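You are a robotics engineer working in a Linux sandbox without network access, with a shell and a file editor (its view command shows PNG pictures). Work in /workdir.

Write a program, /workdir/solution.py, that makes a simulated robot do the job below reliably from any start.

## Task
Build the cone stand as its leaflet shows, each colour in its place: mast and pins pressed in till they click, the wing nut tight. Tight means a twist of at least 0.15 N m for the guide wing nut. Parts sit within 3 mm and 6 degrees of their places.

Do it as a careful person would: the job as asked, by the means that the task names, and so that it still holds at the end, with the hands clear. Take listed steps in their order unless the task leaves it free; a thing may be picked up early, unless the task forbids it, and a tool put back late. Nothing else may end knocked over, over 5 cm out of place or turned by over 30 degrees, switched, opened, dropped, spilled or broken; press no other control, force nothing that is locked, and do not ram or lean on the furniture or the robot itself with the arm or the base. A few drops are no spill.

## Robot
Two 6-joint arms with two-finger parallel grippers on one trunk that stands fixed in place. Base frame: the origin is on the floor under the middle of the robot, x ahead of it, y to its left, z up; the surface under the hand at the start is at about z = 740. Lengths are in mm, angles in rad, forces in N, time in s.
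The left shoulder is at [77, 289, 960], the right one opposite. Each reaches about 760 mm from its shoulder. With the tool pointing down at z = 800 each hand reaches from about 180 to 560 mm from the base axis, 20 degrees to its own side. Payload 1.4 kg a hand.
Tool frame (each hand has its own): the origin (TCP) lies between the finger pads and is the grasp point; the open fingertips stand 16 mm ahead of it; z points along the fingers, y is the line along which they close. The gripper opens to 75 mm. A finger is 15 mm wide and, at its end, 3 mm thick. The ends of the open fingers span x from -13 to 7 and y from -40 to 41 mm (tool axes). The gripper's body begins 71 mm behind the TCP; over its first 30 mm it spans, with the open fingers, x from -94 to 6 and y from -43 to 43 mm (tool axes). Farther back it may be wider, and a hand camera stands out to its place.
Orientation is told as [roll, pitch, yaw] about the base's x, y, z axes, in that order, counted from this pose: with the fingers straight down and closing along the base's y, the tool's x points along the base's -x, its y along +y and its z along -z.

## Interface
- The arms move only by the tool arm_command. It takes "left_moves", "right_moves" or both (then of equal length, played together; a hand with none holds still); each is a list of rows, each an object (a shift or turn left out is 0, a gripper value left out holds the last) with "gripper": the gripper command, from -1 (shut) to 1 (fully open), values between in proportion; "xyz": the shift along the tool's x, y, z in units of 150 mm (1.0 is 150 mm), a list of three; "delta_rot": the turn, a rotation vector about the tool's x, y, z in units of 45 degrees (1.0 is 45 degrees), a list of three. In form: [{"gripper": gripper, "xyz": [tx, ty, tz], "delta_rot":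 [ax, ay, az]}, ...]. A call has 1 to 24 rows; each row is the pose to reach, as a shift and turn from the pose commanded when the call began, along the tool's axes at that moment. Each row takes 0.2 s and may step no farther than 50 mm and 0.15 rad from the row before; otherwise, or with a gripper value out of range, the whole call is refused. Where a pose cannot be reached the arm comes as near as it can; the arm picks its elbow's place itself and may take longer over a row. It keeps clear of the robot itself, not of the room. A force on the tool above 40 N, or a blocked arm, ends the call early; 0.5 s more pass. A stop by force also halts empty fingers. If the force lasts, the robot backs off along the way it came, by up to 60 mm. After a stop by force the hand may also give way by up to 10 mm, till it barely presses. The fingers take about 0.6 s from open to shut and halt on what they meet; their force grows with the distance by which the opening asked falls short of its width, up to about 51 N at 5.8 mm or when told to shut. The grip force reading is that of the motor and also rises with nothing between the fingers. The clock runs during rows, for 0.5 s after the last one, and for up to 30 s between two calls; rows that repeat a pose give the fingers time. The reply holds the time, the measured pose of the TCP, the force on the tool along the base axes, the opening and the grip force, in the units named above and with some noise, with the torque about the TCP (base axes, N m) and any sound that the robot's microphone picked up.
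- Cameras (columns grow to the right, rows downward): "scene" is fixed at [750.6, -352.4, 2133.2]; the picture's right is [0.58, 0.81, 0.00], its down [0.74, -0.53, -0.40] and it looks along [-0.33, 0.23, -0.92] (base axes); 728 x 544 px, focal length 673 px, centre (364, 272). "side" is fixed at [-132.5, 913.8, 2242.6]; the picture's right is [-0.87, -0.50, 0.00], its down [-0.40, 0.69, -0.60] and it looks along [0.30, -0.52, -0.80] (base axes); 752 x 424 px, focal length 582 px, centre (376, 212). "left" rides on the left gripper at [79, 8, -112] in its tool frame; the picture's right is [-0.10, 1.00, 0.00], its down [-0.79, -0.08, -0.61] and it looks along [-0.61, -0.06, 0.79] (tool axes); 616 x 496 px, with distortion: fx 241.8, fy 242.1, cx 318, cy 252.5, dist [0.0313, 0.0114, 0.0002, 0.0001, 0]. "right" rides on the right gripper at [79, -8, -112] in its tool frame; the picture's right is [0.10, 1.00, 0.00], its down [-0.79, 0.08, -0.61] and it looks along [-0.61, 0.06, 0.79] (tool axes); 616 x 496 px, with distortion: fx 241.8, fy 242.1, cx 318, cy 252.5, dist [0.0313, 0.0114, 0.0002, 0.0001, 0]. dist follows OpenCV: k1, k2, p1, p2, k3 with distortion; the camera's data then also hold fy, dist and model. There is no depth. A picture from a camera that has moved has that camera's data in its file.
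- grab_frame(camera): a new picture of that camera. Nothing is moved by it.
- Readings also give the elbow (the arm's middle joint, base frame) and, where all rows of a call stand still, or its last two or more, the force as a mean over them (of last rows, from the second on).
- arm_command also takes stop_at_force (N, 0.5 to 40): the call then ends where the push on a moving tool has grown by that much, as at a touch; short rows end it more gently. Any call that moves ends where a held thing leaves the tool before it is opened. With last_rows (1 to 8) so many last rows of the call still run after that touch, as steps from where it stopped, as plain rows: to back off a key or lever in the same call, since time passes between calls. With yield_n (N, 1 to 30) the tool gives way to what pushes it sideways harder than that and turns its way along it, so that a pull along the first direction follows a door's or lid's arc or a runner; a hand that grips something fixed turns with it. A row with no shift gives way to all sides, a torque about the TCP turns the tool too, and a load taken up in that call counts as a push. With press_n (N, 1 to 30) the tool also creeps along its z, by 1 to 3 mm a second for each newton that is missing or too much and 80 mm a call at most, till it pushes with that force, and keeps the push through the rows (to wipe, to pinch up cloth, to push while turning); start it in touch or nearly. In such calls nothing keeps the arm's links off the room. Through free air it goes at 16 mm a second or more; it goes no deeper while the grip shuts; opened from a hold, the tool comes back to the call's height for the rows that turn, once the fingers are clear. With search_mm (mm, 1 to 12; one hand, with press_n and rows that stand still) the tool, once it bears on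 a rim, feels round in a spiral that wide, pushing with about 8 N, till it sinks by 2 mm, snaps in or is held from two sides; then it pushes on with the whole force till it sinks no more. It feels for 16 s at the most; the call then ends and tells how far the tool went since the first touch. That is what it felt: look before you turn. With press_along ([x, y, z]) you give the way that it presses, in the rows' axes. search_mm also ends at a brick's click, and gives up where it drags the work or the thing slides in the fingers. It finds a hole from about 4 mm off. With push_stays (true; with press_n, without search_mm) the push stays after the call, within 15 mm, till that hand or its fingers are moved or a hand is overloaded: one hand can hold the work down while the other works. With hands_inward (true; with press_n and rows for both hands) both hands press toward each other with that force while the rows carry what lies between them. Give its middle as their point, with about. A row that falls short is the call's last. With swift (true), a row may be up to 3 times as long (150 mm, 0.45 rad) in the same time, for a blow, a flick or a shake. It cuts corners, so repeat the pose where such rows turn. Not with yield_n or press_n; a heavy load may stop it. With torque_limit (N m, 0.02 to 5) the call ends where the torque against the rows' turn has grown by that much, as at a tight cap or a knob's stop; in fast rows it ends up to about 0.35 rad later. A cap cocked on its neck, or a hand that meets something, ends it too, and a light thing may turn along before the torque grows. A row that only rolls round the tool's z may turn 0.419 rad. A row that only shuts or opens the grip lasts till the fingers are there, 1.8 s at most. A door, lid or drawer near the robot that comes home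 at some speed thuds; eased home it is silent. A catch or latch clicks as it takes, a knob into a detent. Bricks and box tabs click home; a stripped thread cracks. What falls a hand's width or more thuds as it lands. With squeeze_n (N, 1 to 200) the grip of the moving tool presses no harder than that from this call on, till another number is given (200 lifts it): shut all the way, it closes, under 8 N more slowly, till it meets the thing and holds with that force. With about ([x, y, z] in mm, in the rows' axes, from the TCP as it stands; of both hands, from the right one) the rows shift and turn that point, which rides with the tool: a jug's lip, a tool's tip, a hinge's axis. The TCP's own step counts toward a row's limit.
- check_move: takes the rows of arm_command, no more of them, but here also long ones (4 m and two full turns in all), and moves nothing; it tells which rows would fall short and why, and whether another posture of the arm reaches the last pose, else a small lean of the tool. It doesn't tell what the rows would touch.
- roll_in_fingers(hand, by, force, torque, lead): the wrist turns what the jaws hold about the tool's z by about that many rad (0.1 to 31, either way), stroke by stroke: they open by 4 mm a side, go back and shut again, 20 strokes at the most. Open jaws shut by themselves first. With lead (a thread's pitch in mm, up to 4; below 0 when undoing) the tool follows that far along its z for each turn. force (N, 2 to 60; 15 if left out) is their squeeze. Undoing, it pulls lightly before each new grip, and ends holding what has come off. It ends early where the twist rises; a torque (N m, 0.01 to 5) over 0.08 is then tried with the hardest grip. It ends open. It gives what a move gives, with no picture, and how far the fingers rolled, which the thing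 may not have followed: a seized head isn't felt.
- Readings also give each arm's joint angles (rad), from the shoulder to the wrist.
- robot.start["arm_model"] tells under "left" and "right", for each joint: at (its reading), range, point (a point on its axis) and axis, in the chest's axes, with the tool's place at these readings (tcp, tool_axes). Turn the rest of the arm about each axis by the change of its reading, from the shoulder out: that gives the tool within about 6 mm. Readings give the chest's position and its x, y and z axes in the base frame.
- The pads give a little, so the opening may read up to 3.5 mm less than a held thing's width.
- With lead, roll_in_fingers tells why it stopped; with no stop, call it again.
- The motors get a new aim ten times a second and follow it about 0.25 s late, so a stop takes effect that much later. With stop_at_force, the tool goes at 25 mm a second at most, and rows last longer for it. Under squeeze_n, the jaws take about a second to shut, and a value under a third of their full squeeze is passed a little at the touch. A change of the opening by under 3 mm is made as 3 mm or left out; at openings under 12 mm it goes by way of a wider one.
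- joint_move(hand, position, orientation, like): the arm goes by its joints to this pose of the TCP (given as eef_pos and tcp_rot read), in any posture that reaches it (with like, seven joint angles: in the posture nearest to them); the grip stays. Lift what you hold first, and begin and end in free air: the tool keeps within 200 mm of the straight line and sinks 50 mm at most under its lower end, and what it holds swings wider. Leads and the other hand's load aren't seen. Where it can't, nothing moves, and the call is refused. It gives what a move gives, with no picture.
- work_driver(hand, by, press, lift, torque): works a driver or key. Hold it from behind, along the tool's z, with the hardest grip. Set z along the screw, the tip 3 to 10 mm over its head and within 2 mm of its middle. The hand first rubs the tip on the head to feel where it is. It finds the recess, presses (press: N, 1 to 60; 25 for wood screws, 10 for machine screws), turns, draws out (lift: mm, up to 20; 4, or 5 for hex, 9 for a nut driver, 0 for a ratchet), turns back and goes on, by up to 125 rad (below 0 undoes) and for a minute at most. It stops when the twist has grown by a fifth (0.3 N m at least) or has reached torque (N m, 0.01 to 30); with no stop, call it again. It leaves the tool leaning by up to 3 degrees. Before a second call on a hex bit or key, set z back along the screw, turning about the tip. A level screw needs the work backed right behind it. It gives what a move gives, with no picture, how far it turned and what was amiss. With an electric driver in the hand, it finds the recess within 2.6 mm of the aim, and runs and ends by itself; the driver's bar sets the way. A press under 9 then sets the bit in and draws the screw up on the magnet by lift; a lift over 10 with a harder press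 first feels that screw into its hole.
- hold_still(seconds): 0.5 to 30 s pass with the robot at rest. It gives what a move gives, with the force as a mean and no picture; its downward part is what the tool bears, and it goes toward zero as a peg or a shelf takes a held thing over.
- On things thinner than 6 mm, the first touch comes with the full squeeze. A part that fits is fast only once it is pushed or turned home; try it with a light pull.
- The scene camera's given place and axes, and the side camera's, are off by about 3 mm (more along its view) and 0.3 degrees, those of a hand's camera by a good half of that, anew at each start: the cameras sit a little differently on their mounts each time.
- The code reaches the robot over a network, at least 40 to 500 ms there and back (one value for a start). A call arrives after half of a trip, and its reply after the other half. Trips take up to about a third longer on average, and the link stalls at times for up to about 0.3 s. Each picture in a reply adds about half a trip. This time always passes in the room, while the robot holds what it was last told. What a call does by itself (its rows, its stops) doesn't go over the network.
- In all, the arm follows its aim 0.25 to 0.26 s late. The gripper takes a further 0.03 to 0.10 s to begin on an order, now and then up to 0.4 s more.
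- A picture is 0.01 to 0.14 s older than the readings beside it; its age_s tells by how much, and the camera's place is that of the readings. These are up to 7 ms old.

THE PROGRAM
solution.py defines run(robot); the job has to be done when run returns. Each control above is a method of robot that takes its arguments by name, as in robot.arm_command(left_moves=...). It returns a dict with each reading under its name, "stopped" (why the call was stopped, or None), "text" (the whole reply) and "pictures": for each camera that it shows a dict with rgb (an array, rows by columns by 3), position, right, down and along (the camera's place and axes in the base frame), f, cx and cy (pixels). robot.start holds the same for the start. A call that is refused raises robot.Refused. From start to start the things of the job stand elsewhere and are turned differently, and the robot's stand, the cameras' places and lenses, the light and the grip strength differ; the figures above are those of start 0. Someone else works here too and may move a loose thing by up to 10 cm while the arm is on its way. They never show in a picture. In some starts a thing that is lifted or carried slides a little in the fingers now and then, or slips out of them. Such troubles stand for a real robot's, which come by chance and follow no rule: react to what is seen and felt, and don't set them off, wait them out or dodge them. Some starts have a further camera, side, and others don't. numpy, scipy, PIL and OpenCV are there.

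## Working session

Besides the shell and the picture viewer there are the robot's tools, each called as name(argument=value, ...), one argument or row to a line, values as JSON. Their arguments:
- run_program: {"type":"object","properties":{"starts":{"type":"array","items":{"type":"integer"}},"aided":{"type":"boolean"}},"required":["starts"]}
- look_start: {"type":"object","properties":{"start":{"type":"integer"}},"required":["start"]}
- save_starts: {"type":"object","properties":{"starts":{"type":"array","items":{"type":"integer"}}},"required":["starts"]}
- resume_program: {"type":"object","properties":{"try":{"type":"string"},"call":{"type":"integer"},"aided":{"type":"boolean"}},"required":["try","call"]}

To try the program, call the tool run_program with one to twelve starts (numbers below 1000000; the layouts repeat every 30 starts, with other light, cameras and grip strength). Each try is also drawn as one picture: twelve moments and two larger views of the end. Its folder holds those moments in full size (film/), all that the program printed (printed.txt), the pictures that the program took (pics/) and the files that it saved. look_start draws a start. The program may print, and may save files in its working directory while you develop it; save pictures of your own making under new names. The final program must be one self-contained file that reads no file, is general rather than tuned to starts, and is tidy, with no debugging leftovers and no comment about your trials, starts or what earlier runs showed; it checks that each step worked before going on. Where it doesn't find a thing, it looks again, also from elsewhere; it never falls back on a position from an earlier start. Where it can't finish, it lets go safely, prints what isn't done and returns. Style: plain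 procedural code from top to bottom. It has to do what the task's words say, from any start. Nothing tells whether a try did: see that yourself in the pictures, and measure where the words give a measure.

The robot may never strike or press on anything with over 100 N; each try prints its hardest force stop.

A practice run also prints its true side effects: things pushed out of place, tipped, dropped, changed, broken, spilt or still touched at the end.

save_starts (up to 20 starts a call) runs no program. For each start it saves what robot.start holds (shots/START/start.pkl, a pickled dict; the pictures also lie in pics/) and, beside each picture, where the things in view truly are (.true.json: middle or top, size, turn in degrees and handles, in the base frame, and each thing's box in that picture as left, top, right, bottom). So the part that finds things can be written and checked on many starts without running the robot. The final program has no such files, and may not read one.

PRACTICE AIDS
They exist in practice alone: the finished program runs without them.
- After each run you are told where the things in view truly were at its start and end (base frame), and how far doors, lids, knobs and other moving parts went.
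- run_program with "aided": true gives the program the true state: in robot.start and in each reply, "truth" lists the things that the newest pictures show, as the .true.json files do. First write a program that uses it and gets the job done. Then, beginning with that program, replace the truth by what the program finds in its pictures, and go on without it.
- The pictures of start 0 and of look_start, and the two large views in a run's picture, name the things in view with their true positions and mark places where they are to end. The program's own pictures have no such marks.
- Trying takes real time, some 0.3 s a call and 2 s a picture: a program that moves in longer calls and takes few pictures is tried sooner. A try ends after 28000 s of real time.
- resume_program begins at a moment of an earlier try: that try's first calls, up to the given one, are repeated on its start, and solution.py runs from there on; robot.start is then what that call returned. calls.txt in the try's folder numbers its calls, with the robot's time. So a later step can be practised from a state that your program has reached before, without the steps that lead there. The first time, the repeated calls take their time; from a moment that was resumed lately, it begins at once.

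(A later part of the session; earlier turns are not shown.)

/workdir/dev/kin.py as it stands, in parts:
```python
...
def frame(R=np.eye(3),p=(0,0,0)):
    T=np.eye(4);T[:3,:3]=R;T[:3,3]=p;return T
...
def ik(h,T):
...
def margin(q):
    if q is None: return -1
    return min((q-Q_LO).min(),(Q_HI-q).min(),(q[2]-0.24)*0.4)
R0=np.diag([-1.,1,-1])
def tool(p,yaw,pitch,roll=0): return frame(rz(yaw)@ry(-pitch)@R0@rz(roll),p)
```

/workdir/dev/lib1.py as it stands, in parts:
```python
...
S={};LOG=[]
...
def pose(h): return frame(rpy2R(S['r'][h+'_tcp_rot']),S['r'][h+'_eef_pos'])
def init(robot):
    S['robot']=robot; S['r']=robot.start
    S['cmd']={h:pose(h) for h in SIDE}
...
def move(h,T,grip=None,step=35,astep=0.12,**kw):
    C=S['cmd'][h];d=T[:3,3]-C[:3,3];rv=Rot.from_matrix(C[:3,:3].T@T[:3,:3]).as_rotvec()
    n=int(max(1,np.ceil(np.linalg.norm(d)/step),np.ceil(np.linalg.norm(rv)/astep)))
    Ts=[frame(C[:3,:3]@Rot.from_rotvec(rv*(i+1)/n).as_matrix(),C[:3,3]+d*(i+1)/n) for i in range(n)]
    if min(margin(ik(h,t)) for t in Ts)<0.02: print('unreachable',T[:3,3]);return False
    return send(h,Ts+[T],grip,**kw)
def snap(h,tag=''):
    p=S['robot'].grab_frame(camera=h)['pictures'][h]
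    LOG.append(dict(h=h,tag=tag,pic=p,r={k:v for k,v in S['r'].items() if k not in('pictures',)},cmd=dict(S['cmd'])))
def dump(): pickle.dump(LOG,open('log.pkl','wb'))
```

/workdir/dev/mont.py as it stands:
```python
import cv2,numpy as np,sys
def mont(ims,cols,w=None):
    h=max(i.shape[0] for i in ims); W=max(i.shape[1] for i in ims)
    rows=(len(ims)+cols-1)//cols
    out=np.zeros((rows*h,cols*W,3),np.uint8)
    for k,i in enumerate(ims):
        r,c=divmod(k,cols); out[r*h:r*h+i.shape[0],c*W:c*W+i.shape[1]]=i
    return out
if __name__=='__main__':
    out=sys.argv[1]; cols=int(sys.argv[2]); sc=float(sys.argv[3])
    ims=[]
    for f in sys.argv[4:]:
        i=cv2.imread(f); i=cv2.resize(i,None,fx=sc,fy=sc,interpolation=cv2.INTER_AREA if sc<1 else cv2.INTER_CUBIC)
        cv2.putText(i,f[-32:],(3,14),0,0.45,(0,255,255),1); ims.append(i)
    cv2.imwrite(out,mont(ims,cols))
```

```bash
cd /workdir; python3 - <<'E'
import pickle,cv2,sys
sys.path.insert(0,'dev')
from mont import mont
L=pickle.load(open('runs/005_start3/log.pkl','rb'))
ims=[e['pic']['rgb'][:,:,::-1].copy() for e in L if e['tag']!='base']
import numpy as np
ims=[(255*(i/255.)**0.6).astype(np.uint8) for i in ims]
cv2.imwrite('dev/m1.png',mont([ims[k] for k in (0,2,3,4,6,7)],3))
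E
```

```text
(no output)
```

View /workdir/dev/m1.png

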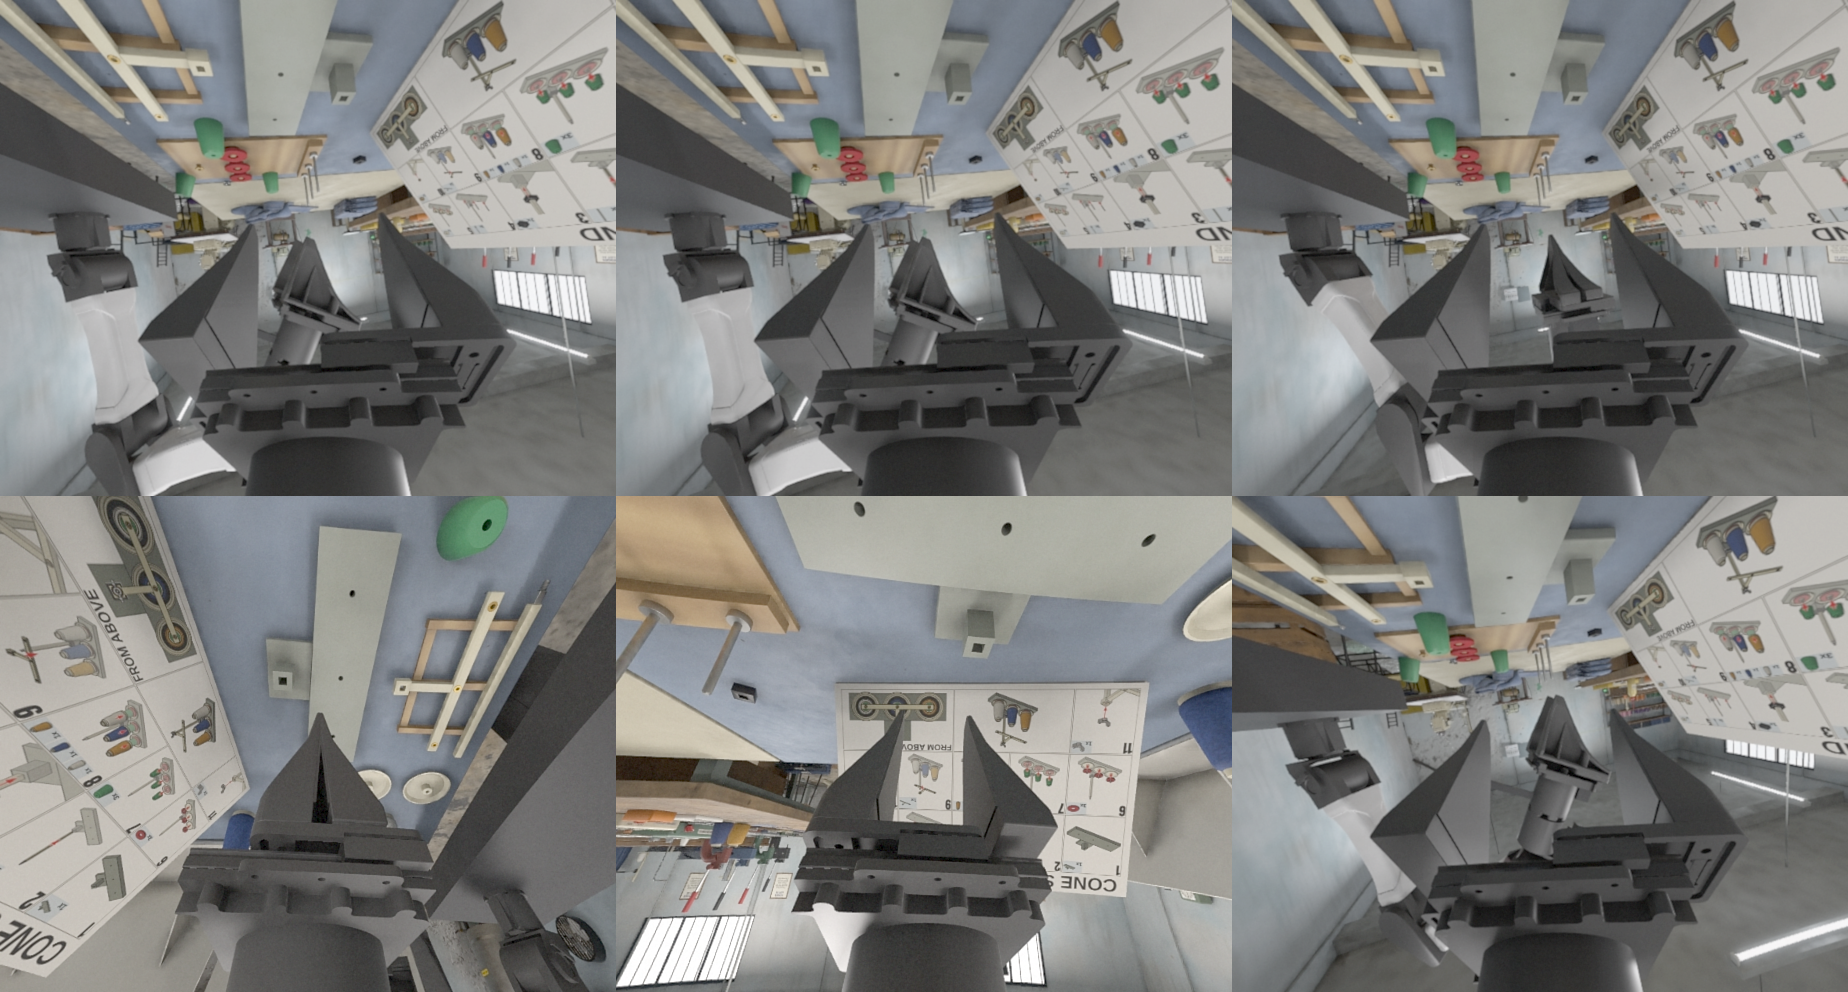

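```bash
cd /workdir; cat > dev/e2.py <<'E'
def run(robot):
    init(robot); D=np.radians
    def jm(h,T):
        q=ik(h,T);print(h,margin(q))
        if margin(q)<0.02: return
        S['r']=robot.joint_move(hand=h,position=list(T[:3,3]),orientation=list(Rot.from_matrix(T[:3,:3]@R0.T).as_euler('xyz')));S['cmd'][h]=T
        print(S['r']['text'].split('\n')[-4:],pose(h)[:3,3])
    jm('left',tool((380,230,1000),0,D(30)))
    jm('right',tool((450,-150,1000),0,D(45)))
    jm('right',tool((560,-100,1000),0,D(90)))
    jm('left',tool((470,120,1060),D(-60),D(80)))
    jm('left',tool((470,50,1060),D(-88),D(75)));snap('left')
    move('left',tool((490,20,1090),D(-88),D(75)));snap('left')
    move('left',tool((450,20,1010),D(-88),D(75)));snap('left')
    move('left',tool((490,40,1060),D(-88),D(75)))
    move('right',tool((560,-100,1000),0,D(90),D(90)));snap('left')
    move('right',tool((560,-100,1000),0,D(90),D(90)),grip=-1);move('right',S['cmd']['right']);snap('left')
    move('left',tool((490,110,1060),D(-88),D(75)))
    move('right',tool((560,-100,1000),0,D(90),D(-90)));snap('left')
    move('right',tool((560,-100,1000),0,D(90),D(0)));
    move('left',tool((530,-10,1060),D(-88),D(75)));snap('left')
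    move('left',tool((480,110,1060),D(-88),D(75)));snap('left')
    dump()
E
cat dev/kin.py dev/lib1.py dev/e2.py > solution.py
```

```text
(no output)
```

run_program(
  starts=[21],
)

```text
start 21: the program ran to its end; ended at 31 s after 25 calls; force stops 0; side effects: none; picture: runs/006_start21/film.png
truly, at the start (base frame, mm): stand base middle [537.0, 124.0, 762.0], turned -90.0 degrees; cone dish middle [344.0, 349.0, 748.0], turned -10.0 degrees; felt pad middle [410.0, -105.0, 760.0], turned -180.0 degrees; cone holder middle [681.0, -146.0, 765.0], turned 9.0 degrees; topstitch cone middle [400.0, 474.0, 798.0], turned 40.0 degrees; cone dish middle [453.0, 330.0, 748.0], turned 180.0 degrees; felt pad middle [411.0, -177.0, 760.0], turned -180.0 degrees; cone holder middle [492.0, -149.0, 773.0], turned -153.0 degrees; topstitch cone middle [600.0, 454.0, 798.0], turned -163.0 degrees; cone dish middle [585.0, 330.0, 748.0], turned 178.0 degrees; felt pad middle [412.0, -249.0, 760.0], turned -180.0 degrees; cone holder middle [526.0, -265.0, 773.0], turned -81.0 degrees; topstitch cone middle [297.0, 467.0, 798.0], turned 149.0 degrees; mast collar middle [296.0, -272.0, 755.0], turned 86.0 degrees; thread guide middle [382.0, 80.0, 758.0], turned -96.0 degrees; brass washer middle [331.0, -178.0, 758.0], turned -180.0 degrees
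truly, at the end (base frame, mm): stand base middle [537.0, 124.0, 762.0], turned -90.0 degrees; cone dish middle [344.0, 349.0, 748.0], turned -10.0 degrees; felt pad middle [410.0, -105.0, 760.0], turned -180.0 degrees; cone holder middle [681.0, -146.0, 765.0], turned 9.0 degrees; topstitch cone middle [400.0, 474.0, 798.0], turned 40.0 degrees; cone dish middle [453.0, 330.0, 748.0], turned 180.0 degrees; felt pad middle [411.0, -177.0, 760.0], turned -180.0 degrees; cone holder middle [492.0, -149.0, 773.0], turned -153.0 degrees; topstitch cone middle [600.0, 454.0, 798.0], turned -163.0 degrees; cone dish middle [585.0, 330.0, 748.0], turned 178.0 degrees; felt pad middle [412.0, -249.0, 760.0], turned -180.0 degrees; cone holder middle [526.0, -265.0, 773.0], turned -81.0 degrees; topstitch cone middle [297.0, 467.0, 798.0], turned 149.0 degrees; mast collar middle [296.0, -272.0, 755.0], turned 86.0 degrees; thread guide middle [382.0, 80.0, 758.0], turned -96.0 degrees; brass washer middle [331.0, -178.0, 758.0], turned -180.0 degrees
left 0.65332605163482
['right_joint angles: [-0.265, 0.12, 0.0, 1.676, 1.353, 1.581, -0.264]', 'right_elbow: [109.9, -314.1, 1221.9]', 'chest position: [0.0, 0.1, 959.9]', 'chest axes: [[1.0, 0.0, 0.0], [0.0, 1.0, 0.0], [0.0, 0.0, 1.0]]'] [381.  230.1 999.2]
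right 0.6326819029714761
['right_joint angles: [0.452, 0.079, 0.0, 1.813, 0.529, 1.883, 0.33]', 'right_elbow: [96.9, -281.9, 1223.0]', 'chest position: [0.0, 0.1, 959.9]', 'chest axes: [[1.0, 0.0001, 0.0], [-0.0001, 1.0, 0.0], [0.0, 0.0, 1.0]]'] [ 451.7 -151.4  997.7]
right 0.6065172882909222
['right_joint angles: [0.534, 0.377, 0.0, 2.1, -0.923, 2.103, 0.005]', 'right_elbow: [161.0, -239.8, 1204.9]', 'chest position: [0.0, 0.1, 959.9]', 'chest axes: [[1.0, 0.0, 0.0], [0.0, 1.0, 0.0], [0.0, 0.0, 1.0]]'] [ 562.4 -101.1 1009.8]
left 0.6421348604684058
['right_joint angles: [0.536, 0.377, 0.0, 2.101, -0.923, 2.105, 0.005]', 'right_elbow: [161.0, -239.8, 1204.9]', 'chest position: [0.0, 0.1, 959.9]', 'chest axes: [[1.0, 0.0, 0.0], [0.0, 1.0, 0.0], [0.0, 0.0, 1.0]]'] [ 470.6  119.6 1067. ]
left 0.34528944264505845
['right_joint angles: [0.536, 0.377, 0.0, 2.101, -0.923, 2.105, 0.005]', 'right_elbow: [161.0, -239.8, 1204.9]', 'chest position: [0.0, 0.1, 959.9]', 'chest axes: [[1.0, 0.0, 0.0], [0.0, 1.0, 0.0], [0.0, 0.0, 1.0]]'] [ 469.7   52.4 1061.1]
```

```bash
cd /workdir; python3 - <<'E'
import pickle,cv2,sys,glob
sys.path.insert(0,'dev')
from mont import mont
L=pickle.load(open(sorted(glob.glob('runs/*_start21/log.pkl'))[-1],'rb'))
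ims=[e['pic']['rgb'][:300,:,::-1].copy() for e in L]
import numpy as np
ims=[cv2.resize((255*(i/255.)**0.55).astype(np.uint8),None,fx=1.5,fy=1.5,interpolation=cv2.INTER_CUBIC) for i in ims]
cv2.imwrite('dev/m1.png',mont(ims,2))
E
```

```text
(no output)
```

View /workdir/dev/m1.png

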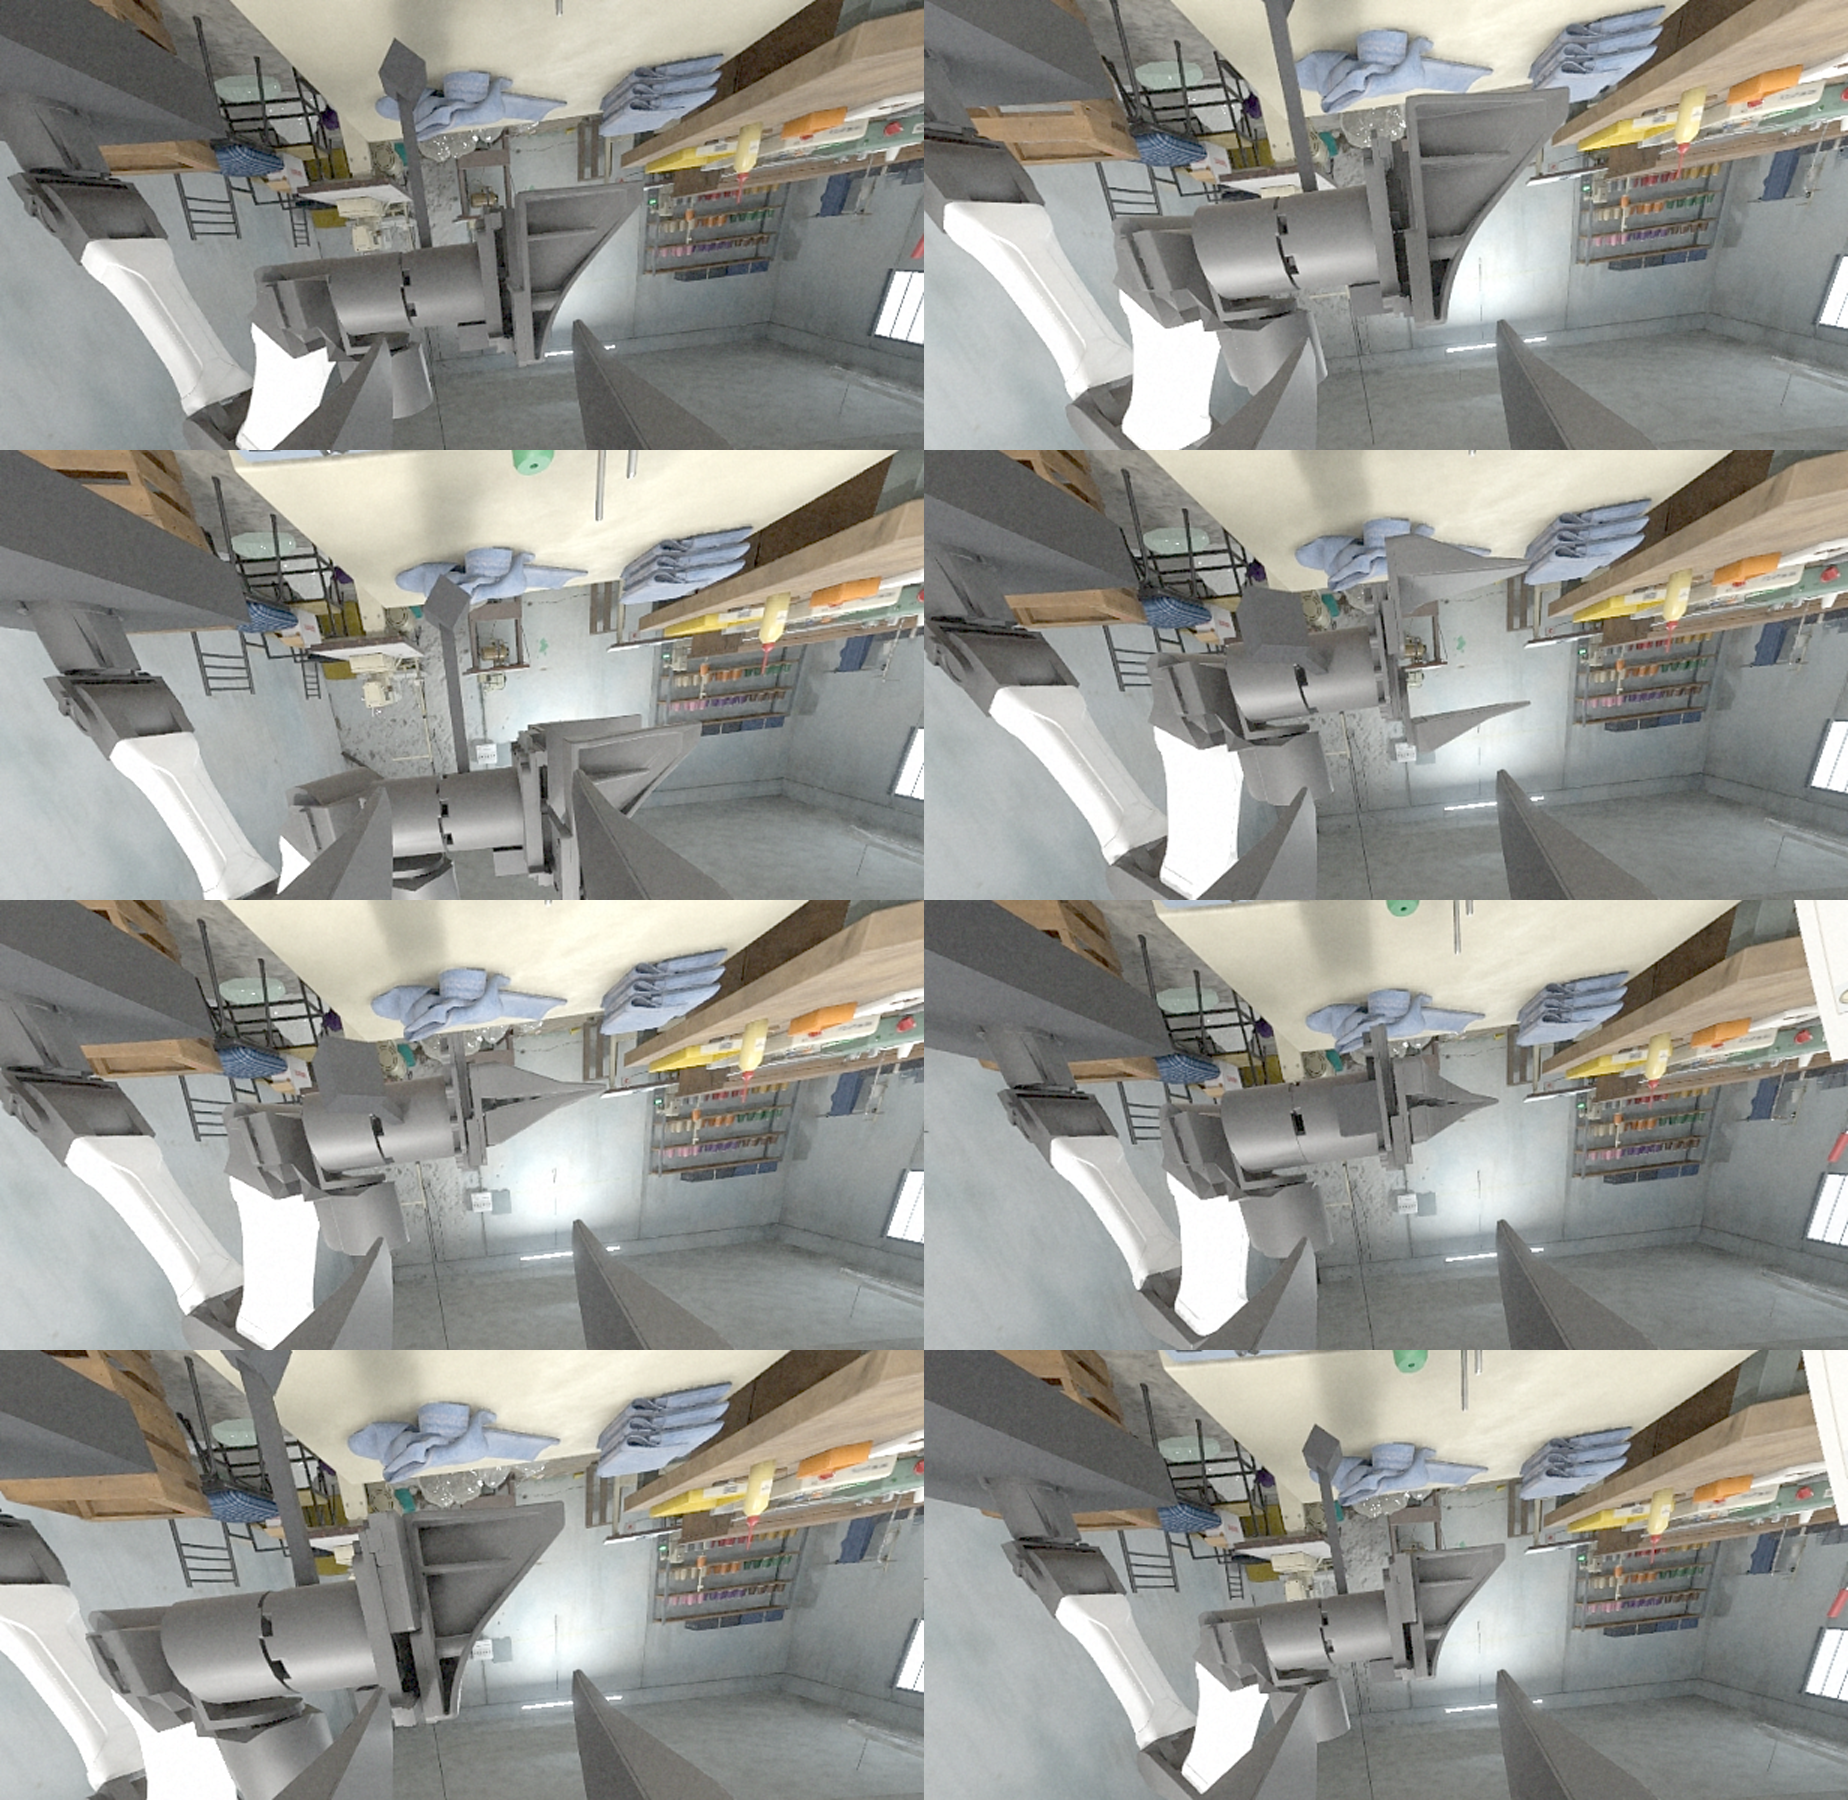

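```bash
cd /workdir; cat > dev/cam.py <<'E'
import numpy as np,cv2
from kin import *
def camT(p): return frame(np.array([p['right'],p['down'],p['along']]).T,p['position'])
def proj(p,T,X):
    Y=(X-T[:3,3])@T[:3,:3];x=Y[...,0]/Y[...,2];y=Y[...,1]/Y[...,2];r=x*x+y*y
    k=p.get('dist',np.zeros(5));g=1+k[0]*r+k[1]*r*r
    return np.stack([p['f']*(x*g+2*k[2]*x*y+k[3]*(r+2*x*x))+p['cx'],p.get('fy',p['f'])*(y*g+k[2]*(r+2*y*y)+2*k[3]*x*y)+p['cy']],-1)
def rect(p,T,o,a,b,ar,br,s,grid=10,gam=0.6):
    A,B=np.meshgrid(np.arange(ar[0],ar[1],1/s),np.arange(br[0],br[1],1/s))
    uv=proj(p,T,o+A[...,None]*a+B[...,None]*b).astype(np.float32)
    im=cv2.remap(p['rgb'][:,:,::-1].copy(),uv[...,0],uv[...,1],cv2.INTER_CUBIC)
    im=(255*(im/255.)**gam).astype(np.uint8);ov=im.copy()
    if grid:
        for v in range(int(np.ceil(ar[0]/grid))*grid,int(ar[1]),grid):
            x=int(round((v-ar[0])*s));cv2.line(ov,(x,0),(x,9999),(0,0,255) if v%(5*grid)==0 else (255,255,0),1)
            if v%(2*grid)==0: cv2.putText(im,str(v),(x+1,10),0,0.35,(0,0,255));cv2.putText(ov,str(v),(x+1,10),0,0.35,(0,0,255))
        for v in range(int(np.ceil(br[0]/grid))*grid,int(br[1]),grid):
            y=int(round((v-br[0])*s));cv2.line(ov,(0,y),(9999,y),(0,0,255) if v%(5*grid)==0 else (255,255,0),1)
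            if v%(2*grid)==0: cv2.putText(im,str(v),(0,y-1),0,0.35,(0,0,255));cv2.putText(ov,str(v),(0,y-1),0,0.35,(0,0,255))
    return cv2.addWeighted(im,0.75,ov,0.25,0)
E
cd dev; python3 - <<'E'
from cam import *
import pickle
from mont import mont
L=pickle.load(open('../runs/006_start21/log.pkl','rb'))
ims=[]
for k,y,ax in ((6,39,0),(0,0,0),(3,0,1),(4,0,1)):
    e=L[k];T=frame(Rot.from_euler('xyz',e['r']['right_tcp_rot']).as_matrix()@R0,e['r']['right_eef_pos'])
    o=T[:3,3]+y*T[:3,1]
    ims.append(rect(e['pic'],camT(e['pic']),o,T[:3,2],-T[:3,ax],(-260,40),(-120,130) if ax==0 else (-90,90),3.2))
cv2.imwrite('m1.png',np.vstack([np.hstack(ims[:2]),np.hstack(ims[2:])]))
E
```

```text
(no output)
```

View /workdir/dev/m1.png

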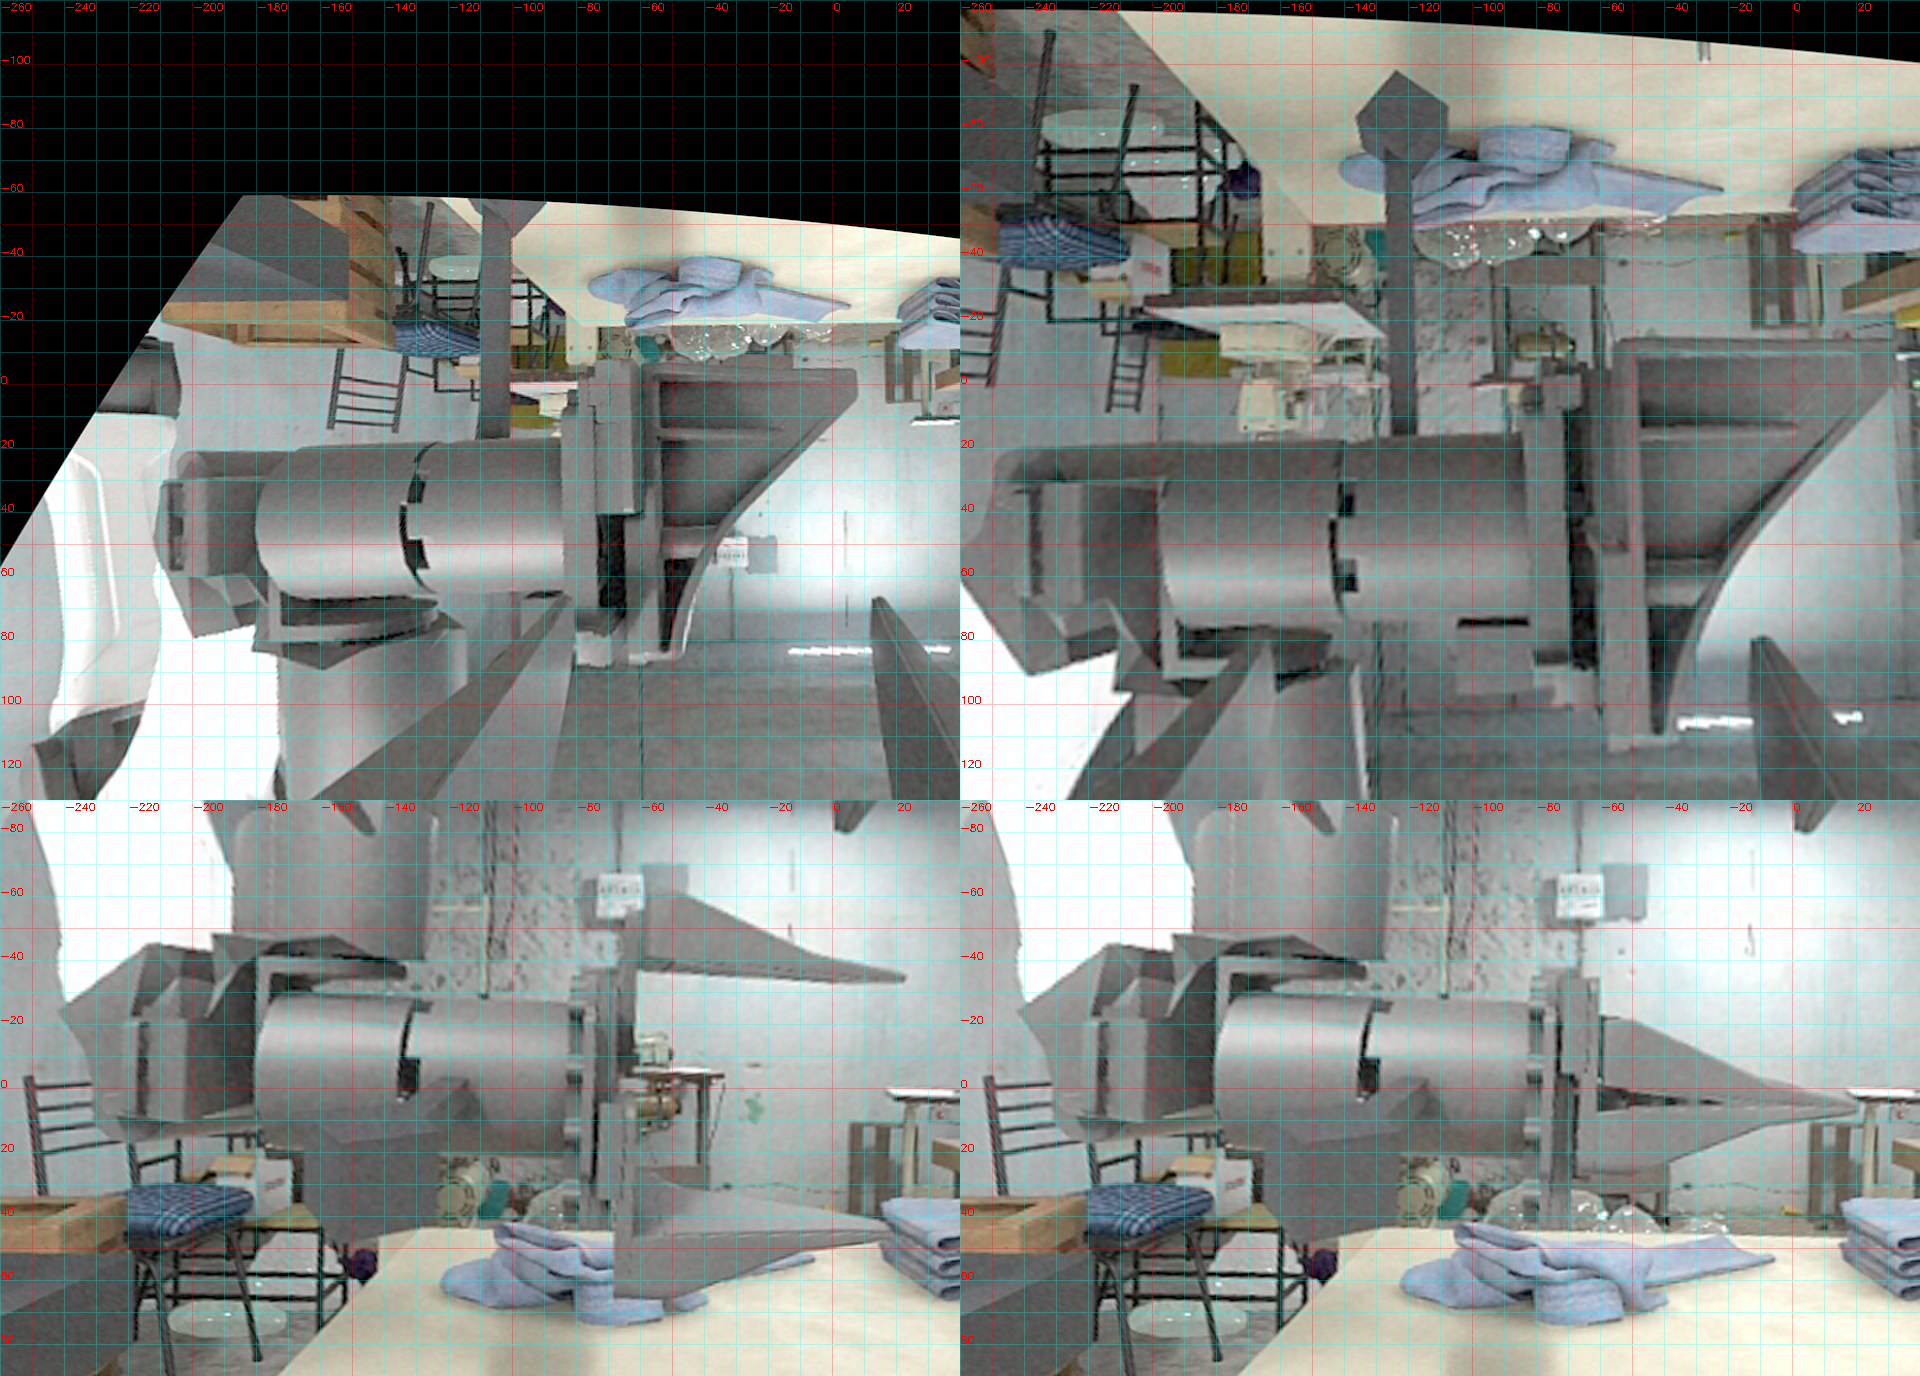

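```bash
cd /workdir
cd dev; python3 - <<'E'
from cam import *
import pickle
d=pickle.load(open('../shots/4/start.pkl','rb'));p=d['pictures']['scene']
o=np.array([579,-135,0.]);a=np.array([0,-1.,0]);b=np.array([-1.,0,0])
i1=rect(p,camT(p),o+[0,0,758],a,b,(-170,450),(-110,270),3,gam=0.9)
cv2.imwrite('m1.png',i1)
E
```

```text
(no output)
```

View /workdir/dev/m1.png

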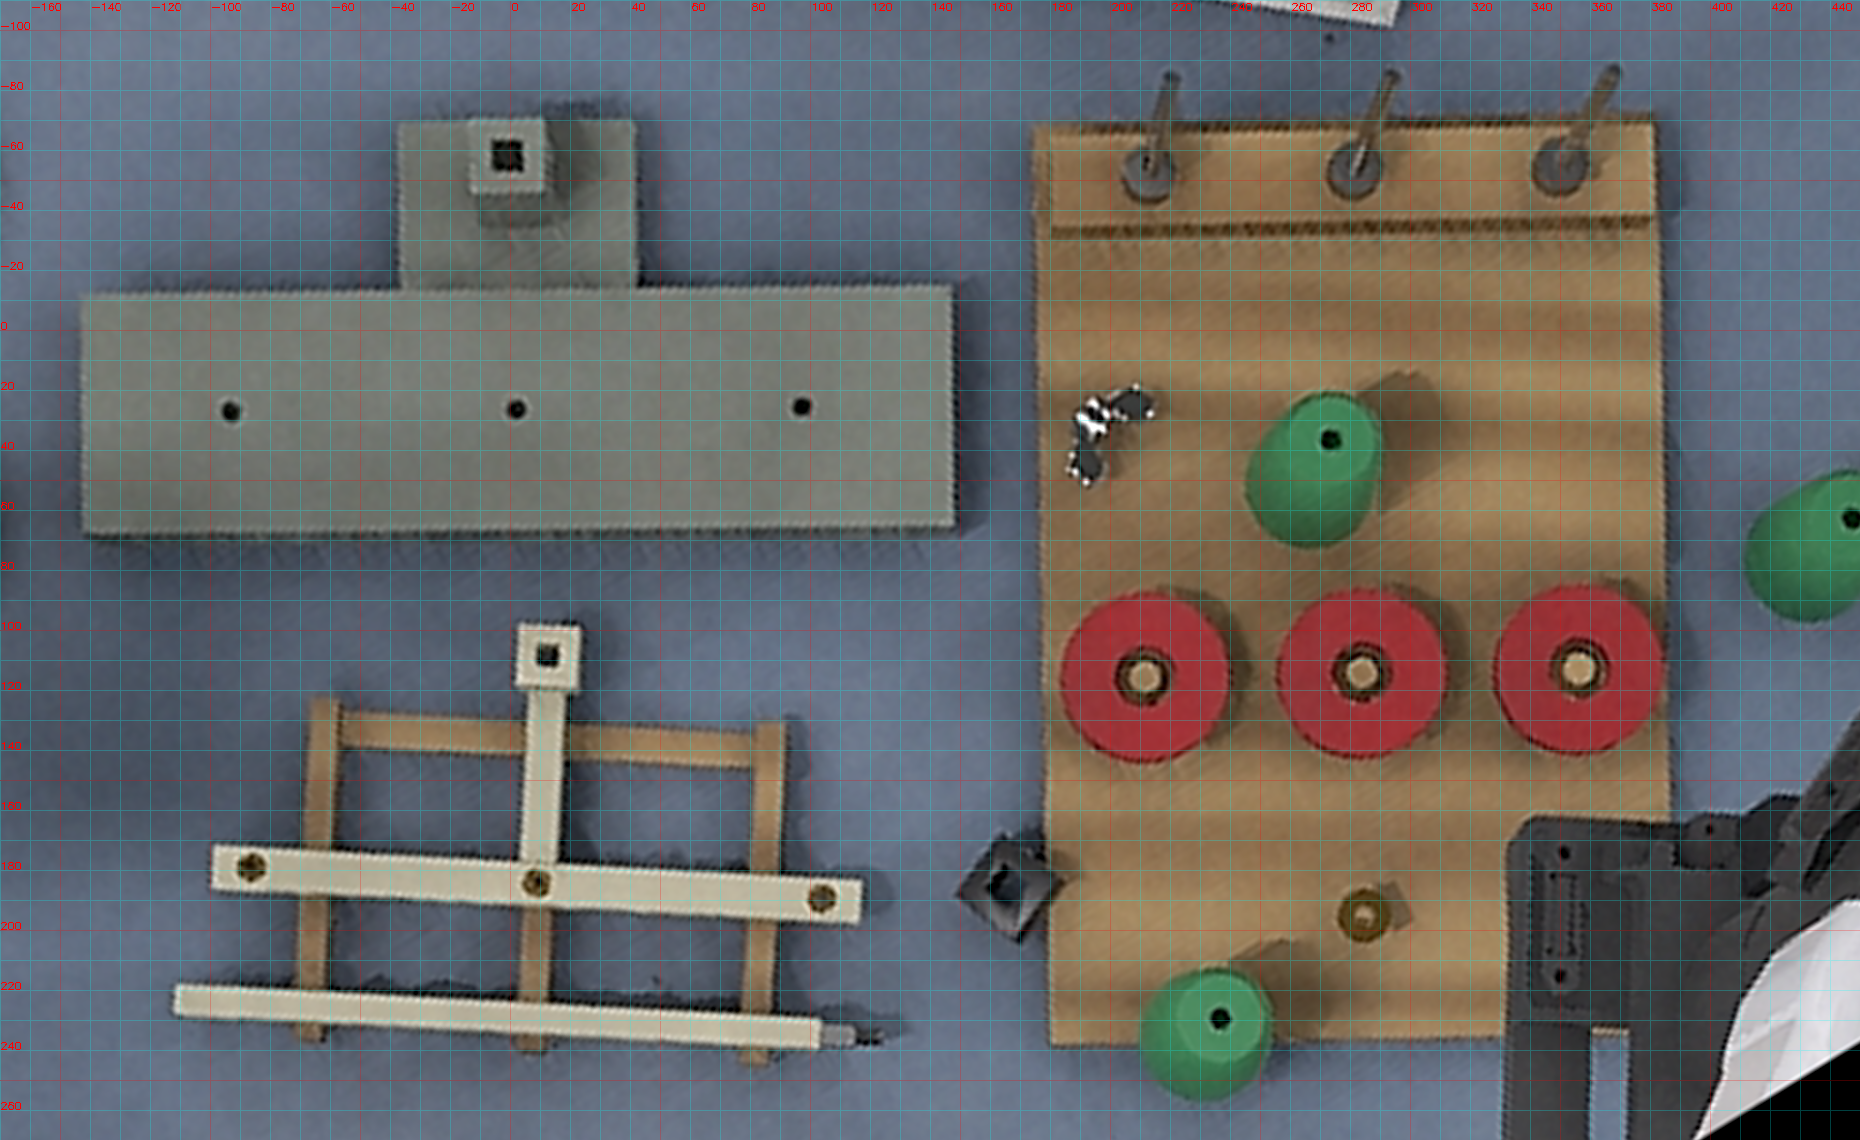

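```bash
cd /workdir/dev; cat > truth.py <<'E'
import json,glob,pickle,numpy as np
def things(s):
    th={}
    for f in glob.glob(f'/workdir/shots/{s}/pics/*.true.json'):
        for t in json.load(open(f))['things']: th[(t['name'],tuple(t['centre']))]=t
    return [th[k] for k in sorted(th)]
def start(s): return pickle.load(open(f'/workdir/shots/{s}/start.pkl','rb'))
def one(s,n): return [t for t in things(s) if t['name']==n][0]
E
python3 - <<'E'
from cam import *
from truth import *
from mont import mont
ims=[]
for s in range(30):
    p=start(s)['pictures']['scene'];c=one(s,'stand base')['centre']
    o=np.array([c[0],c[1],750.]);a=np.array([0,-1.,0]);b=np.array([-1.,0,0])
    i=rect(p,camT(p),o,a,b,(-180,480),(-260,300),0.95,grid=0,gam=0.9);cv2.putText(i,str(s),(5,25),0,0.9,(0,0,255),2);ims.append(i)
for k in range(3): cv2.imwrite(f'm{k+1}.png',mont(ims[k*12:k*12+12],3) if k<2 else mont(ims[24:],3))
E
```

```text
(no output)
```

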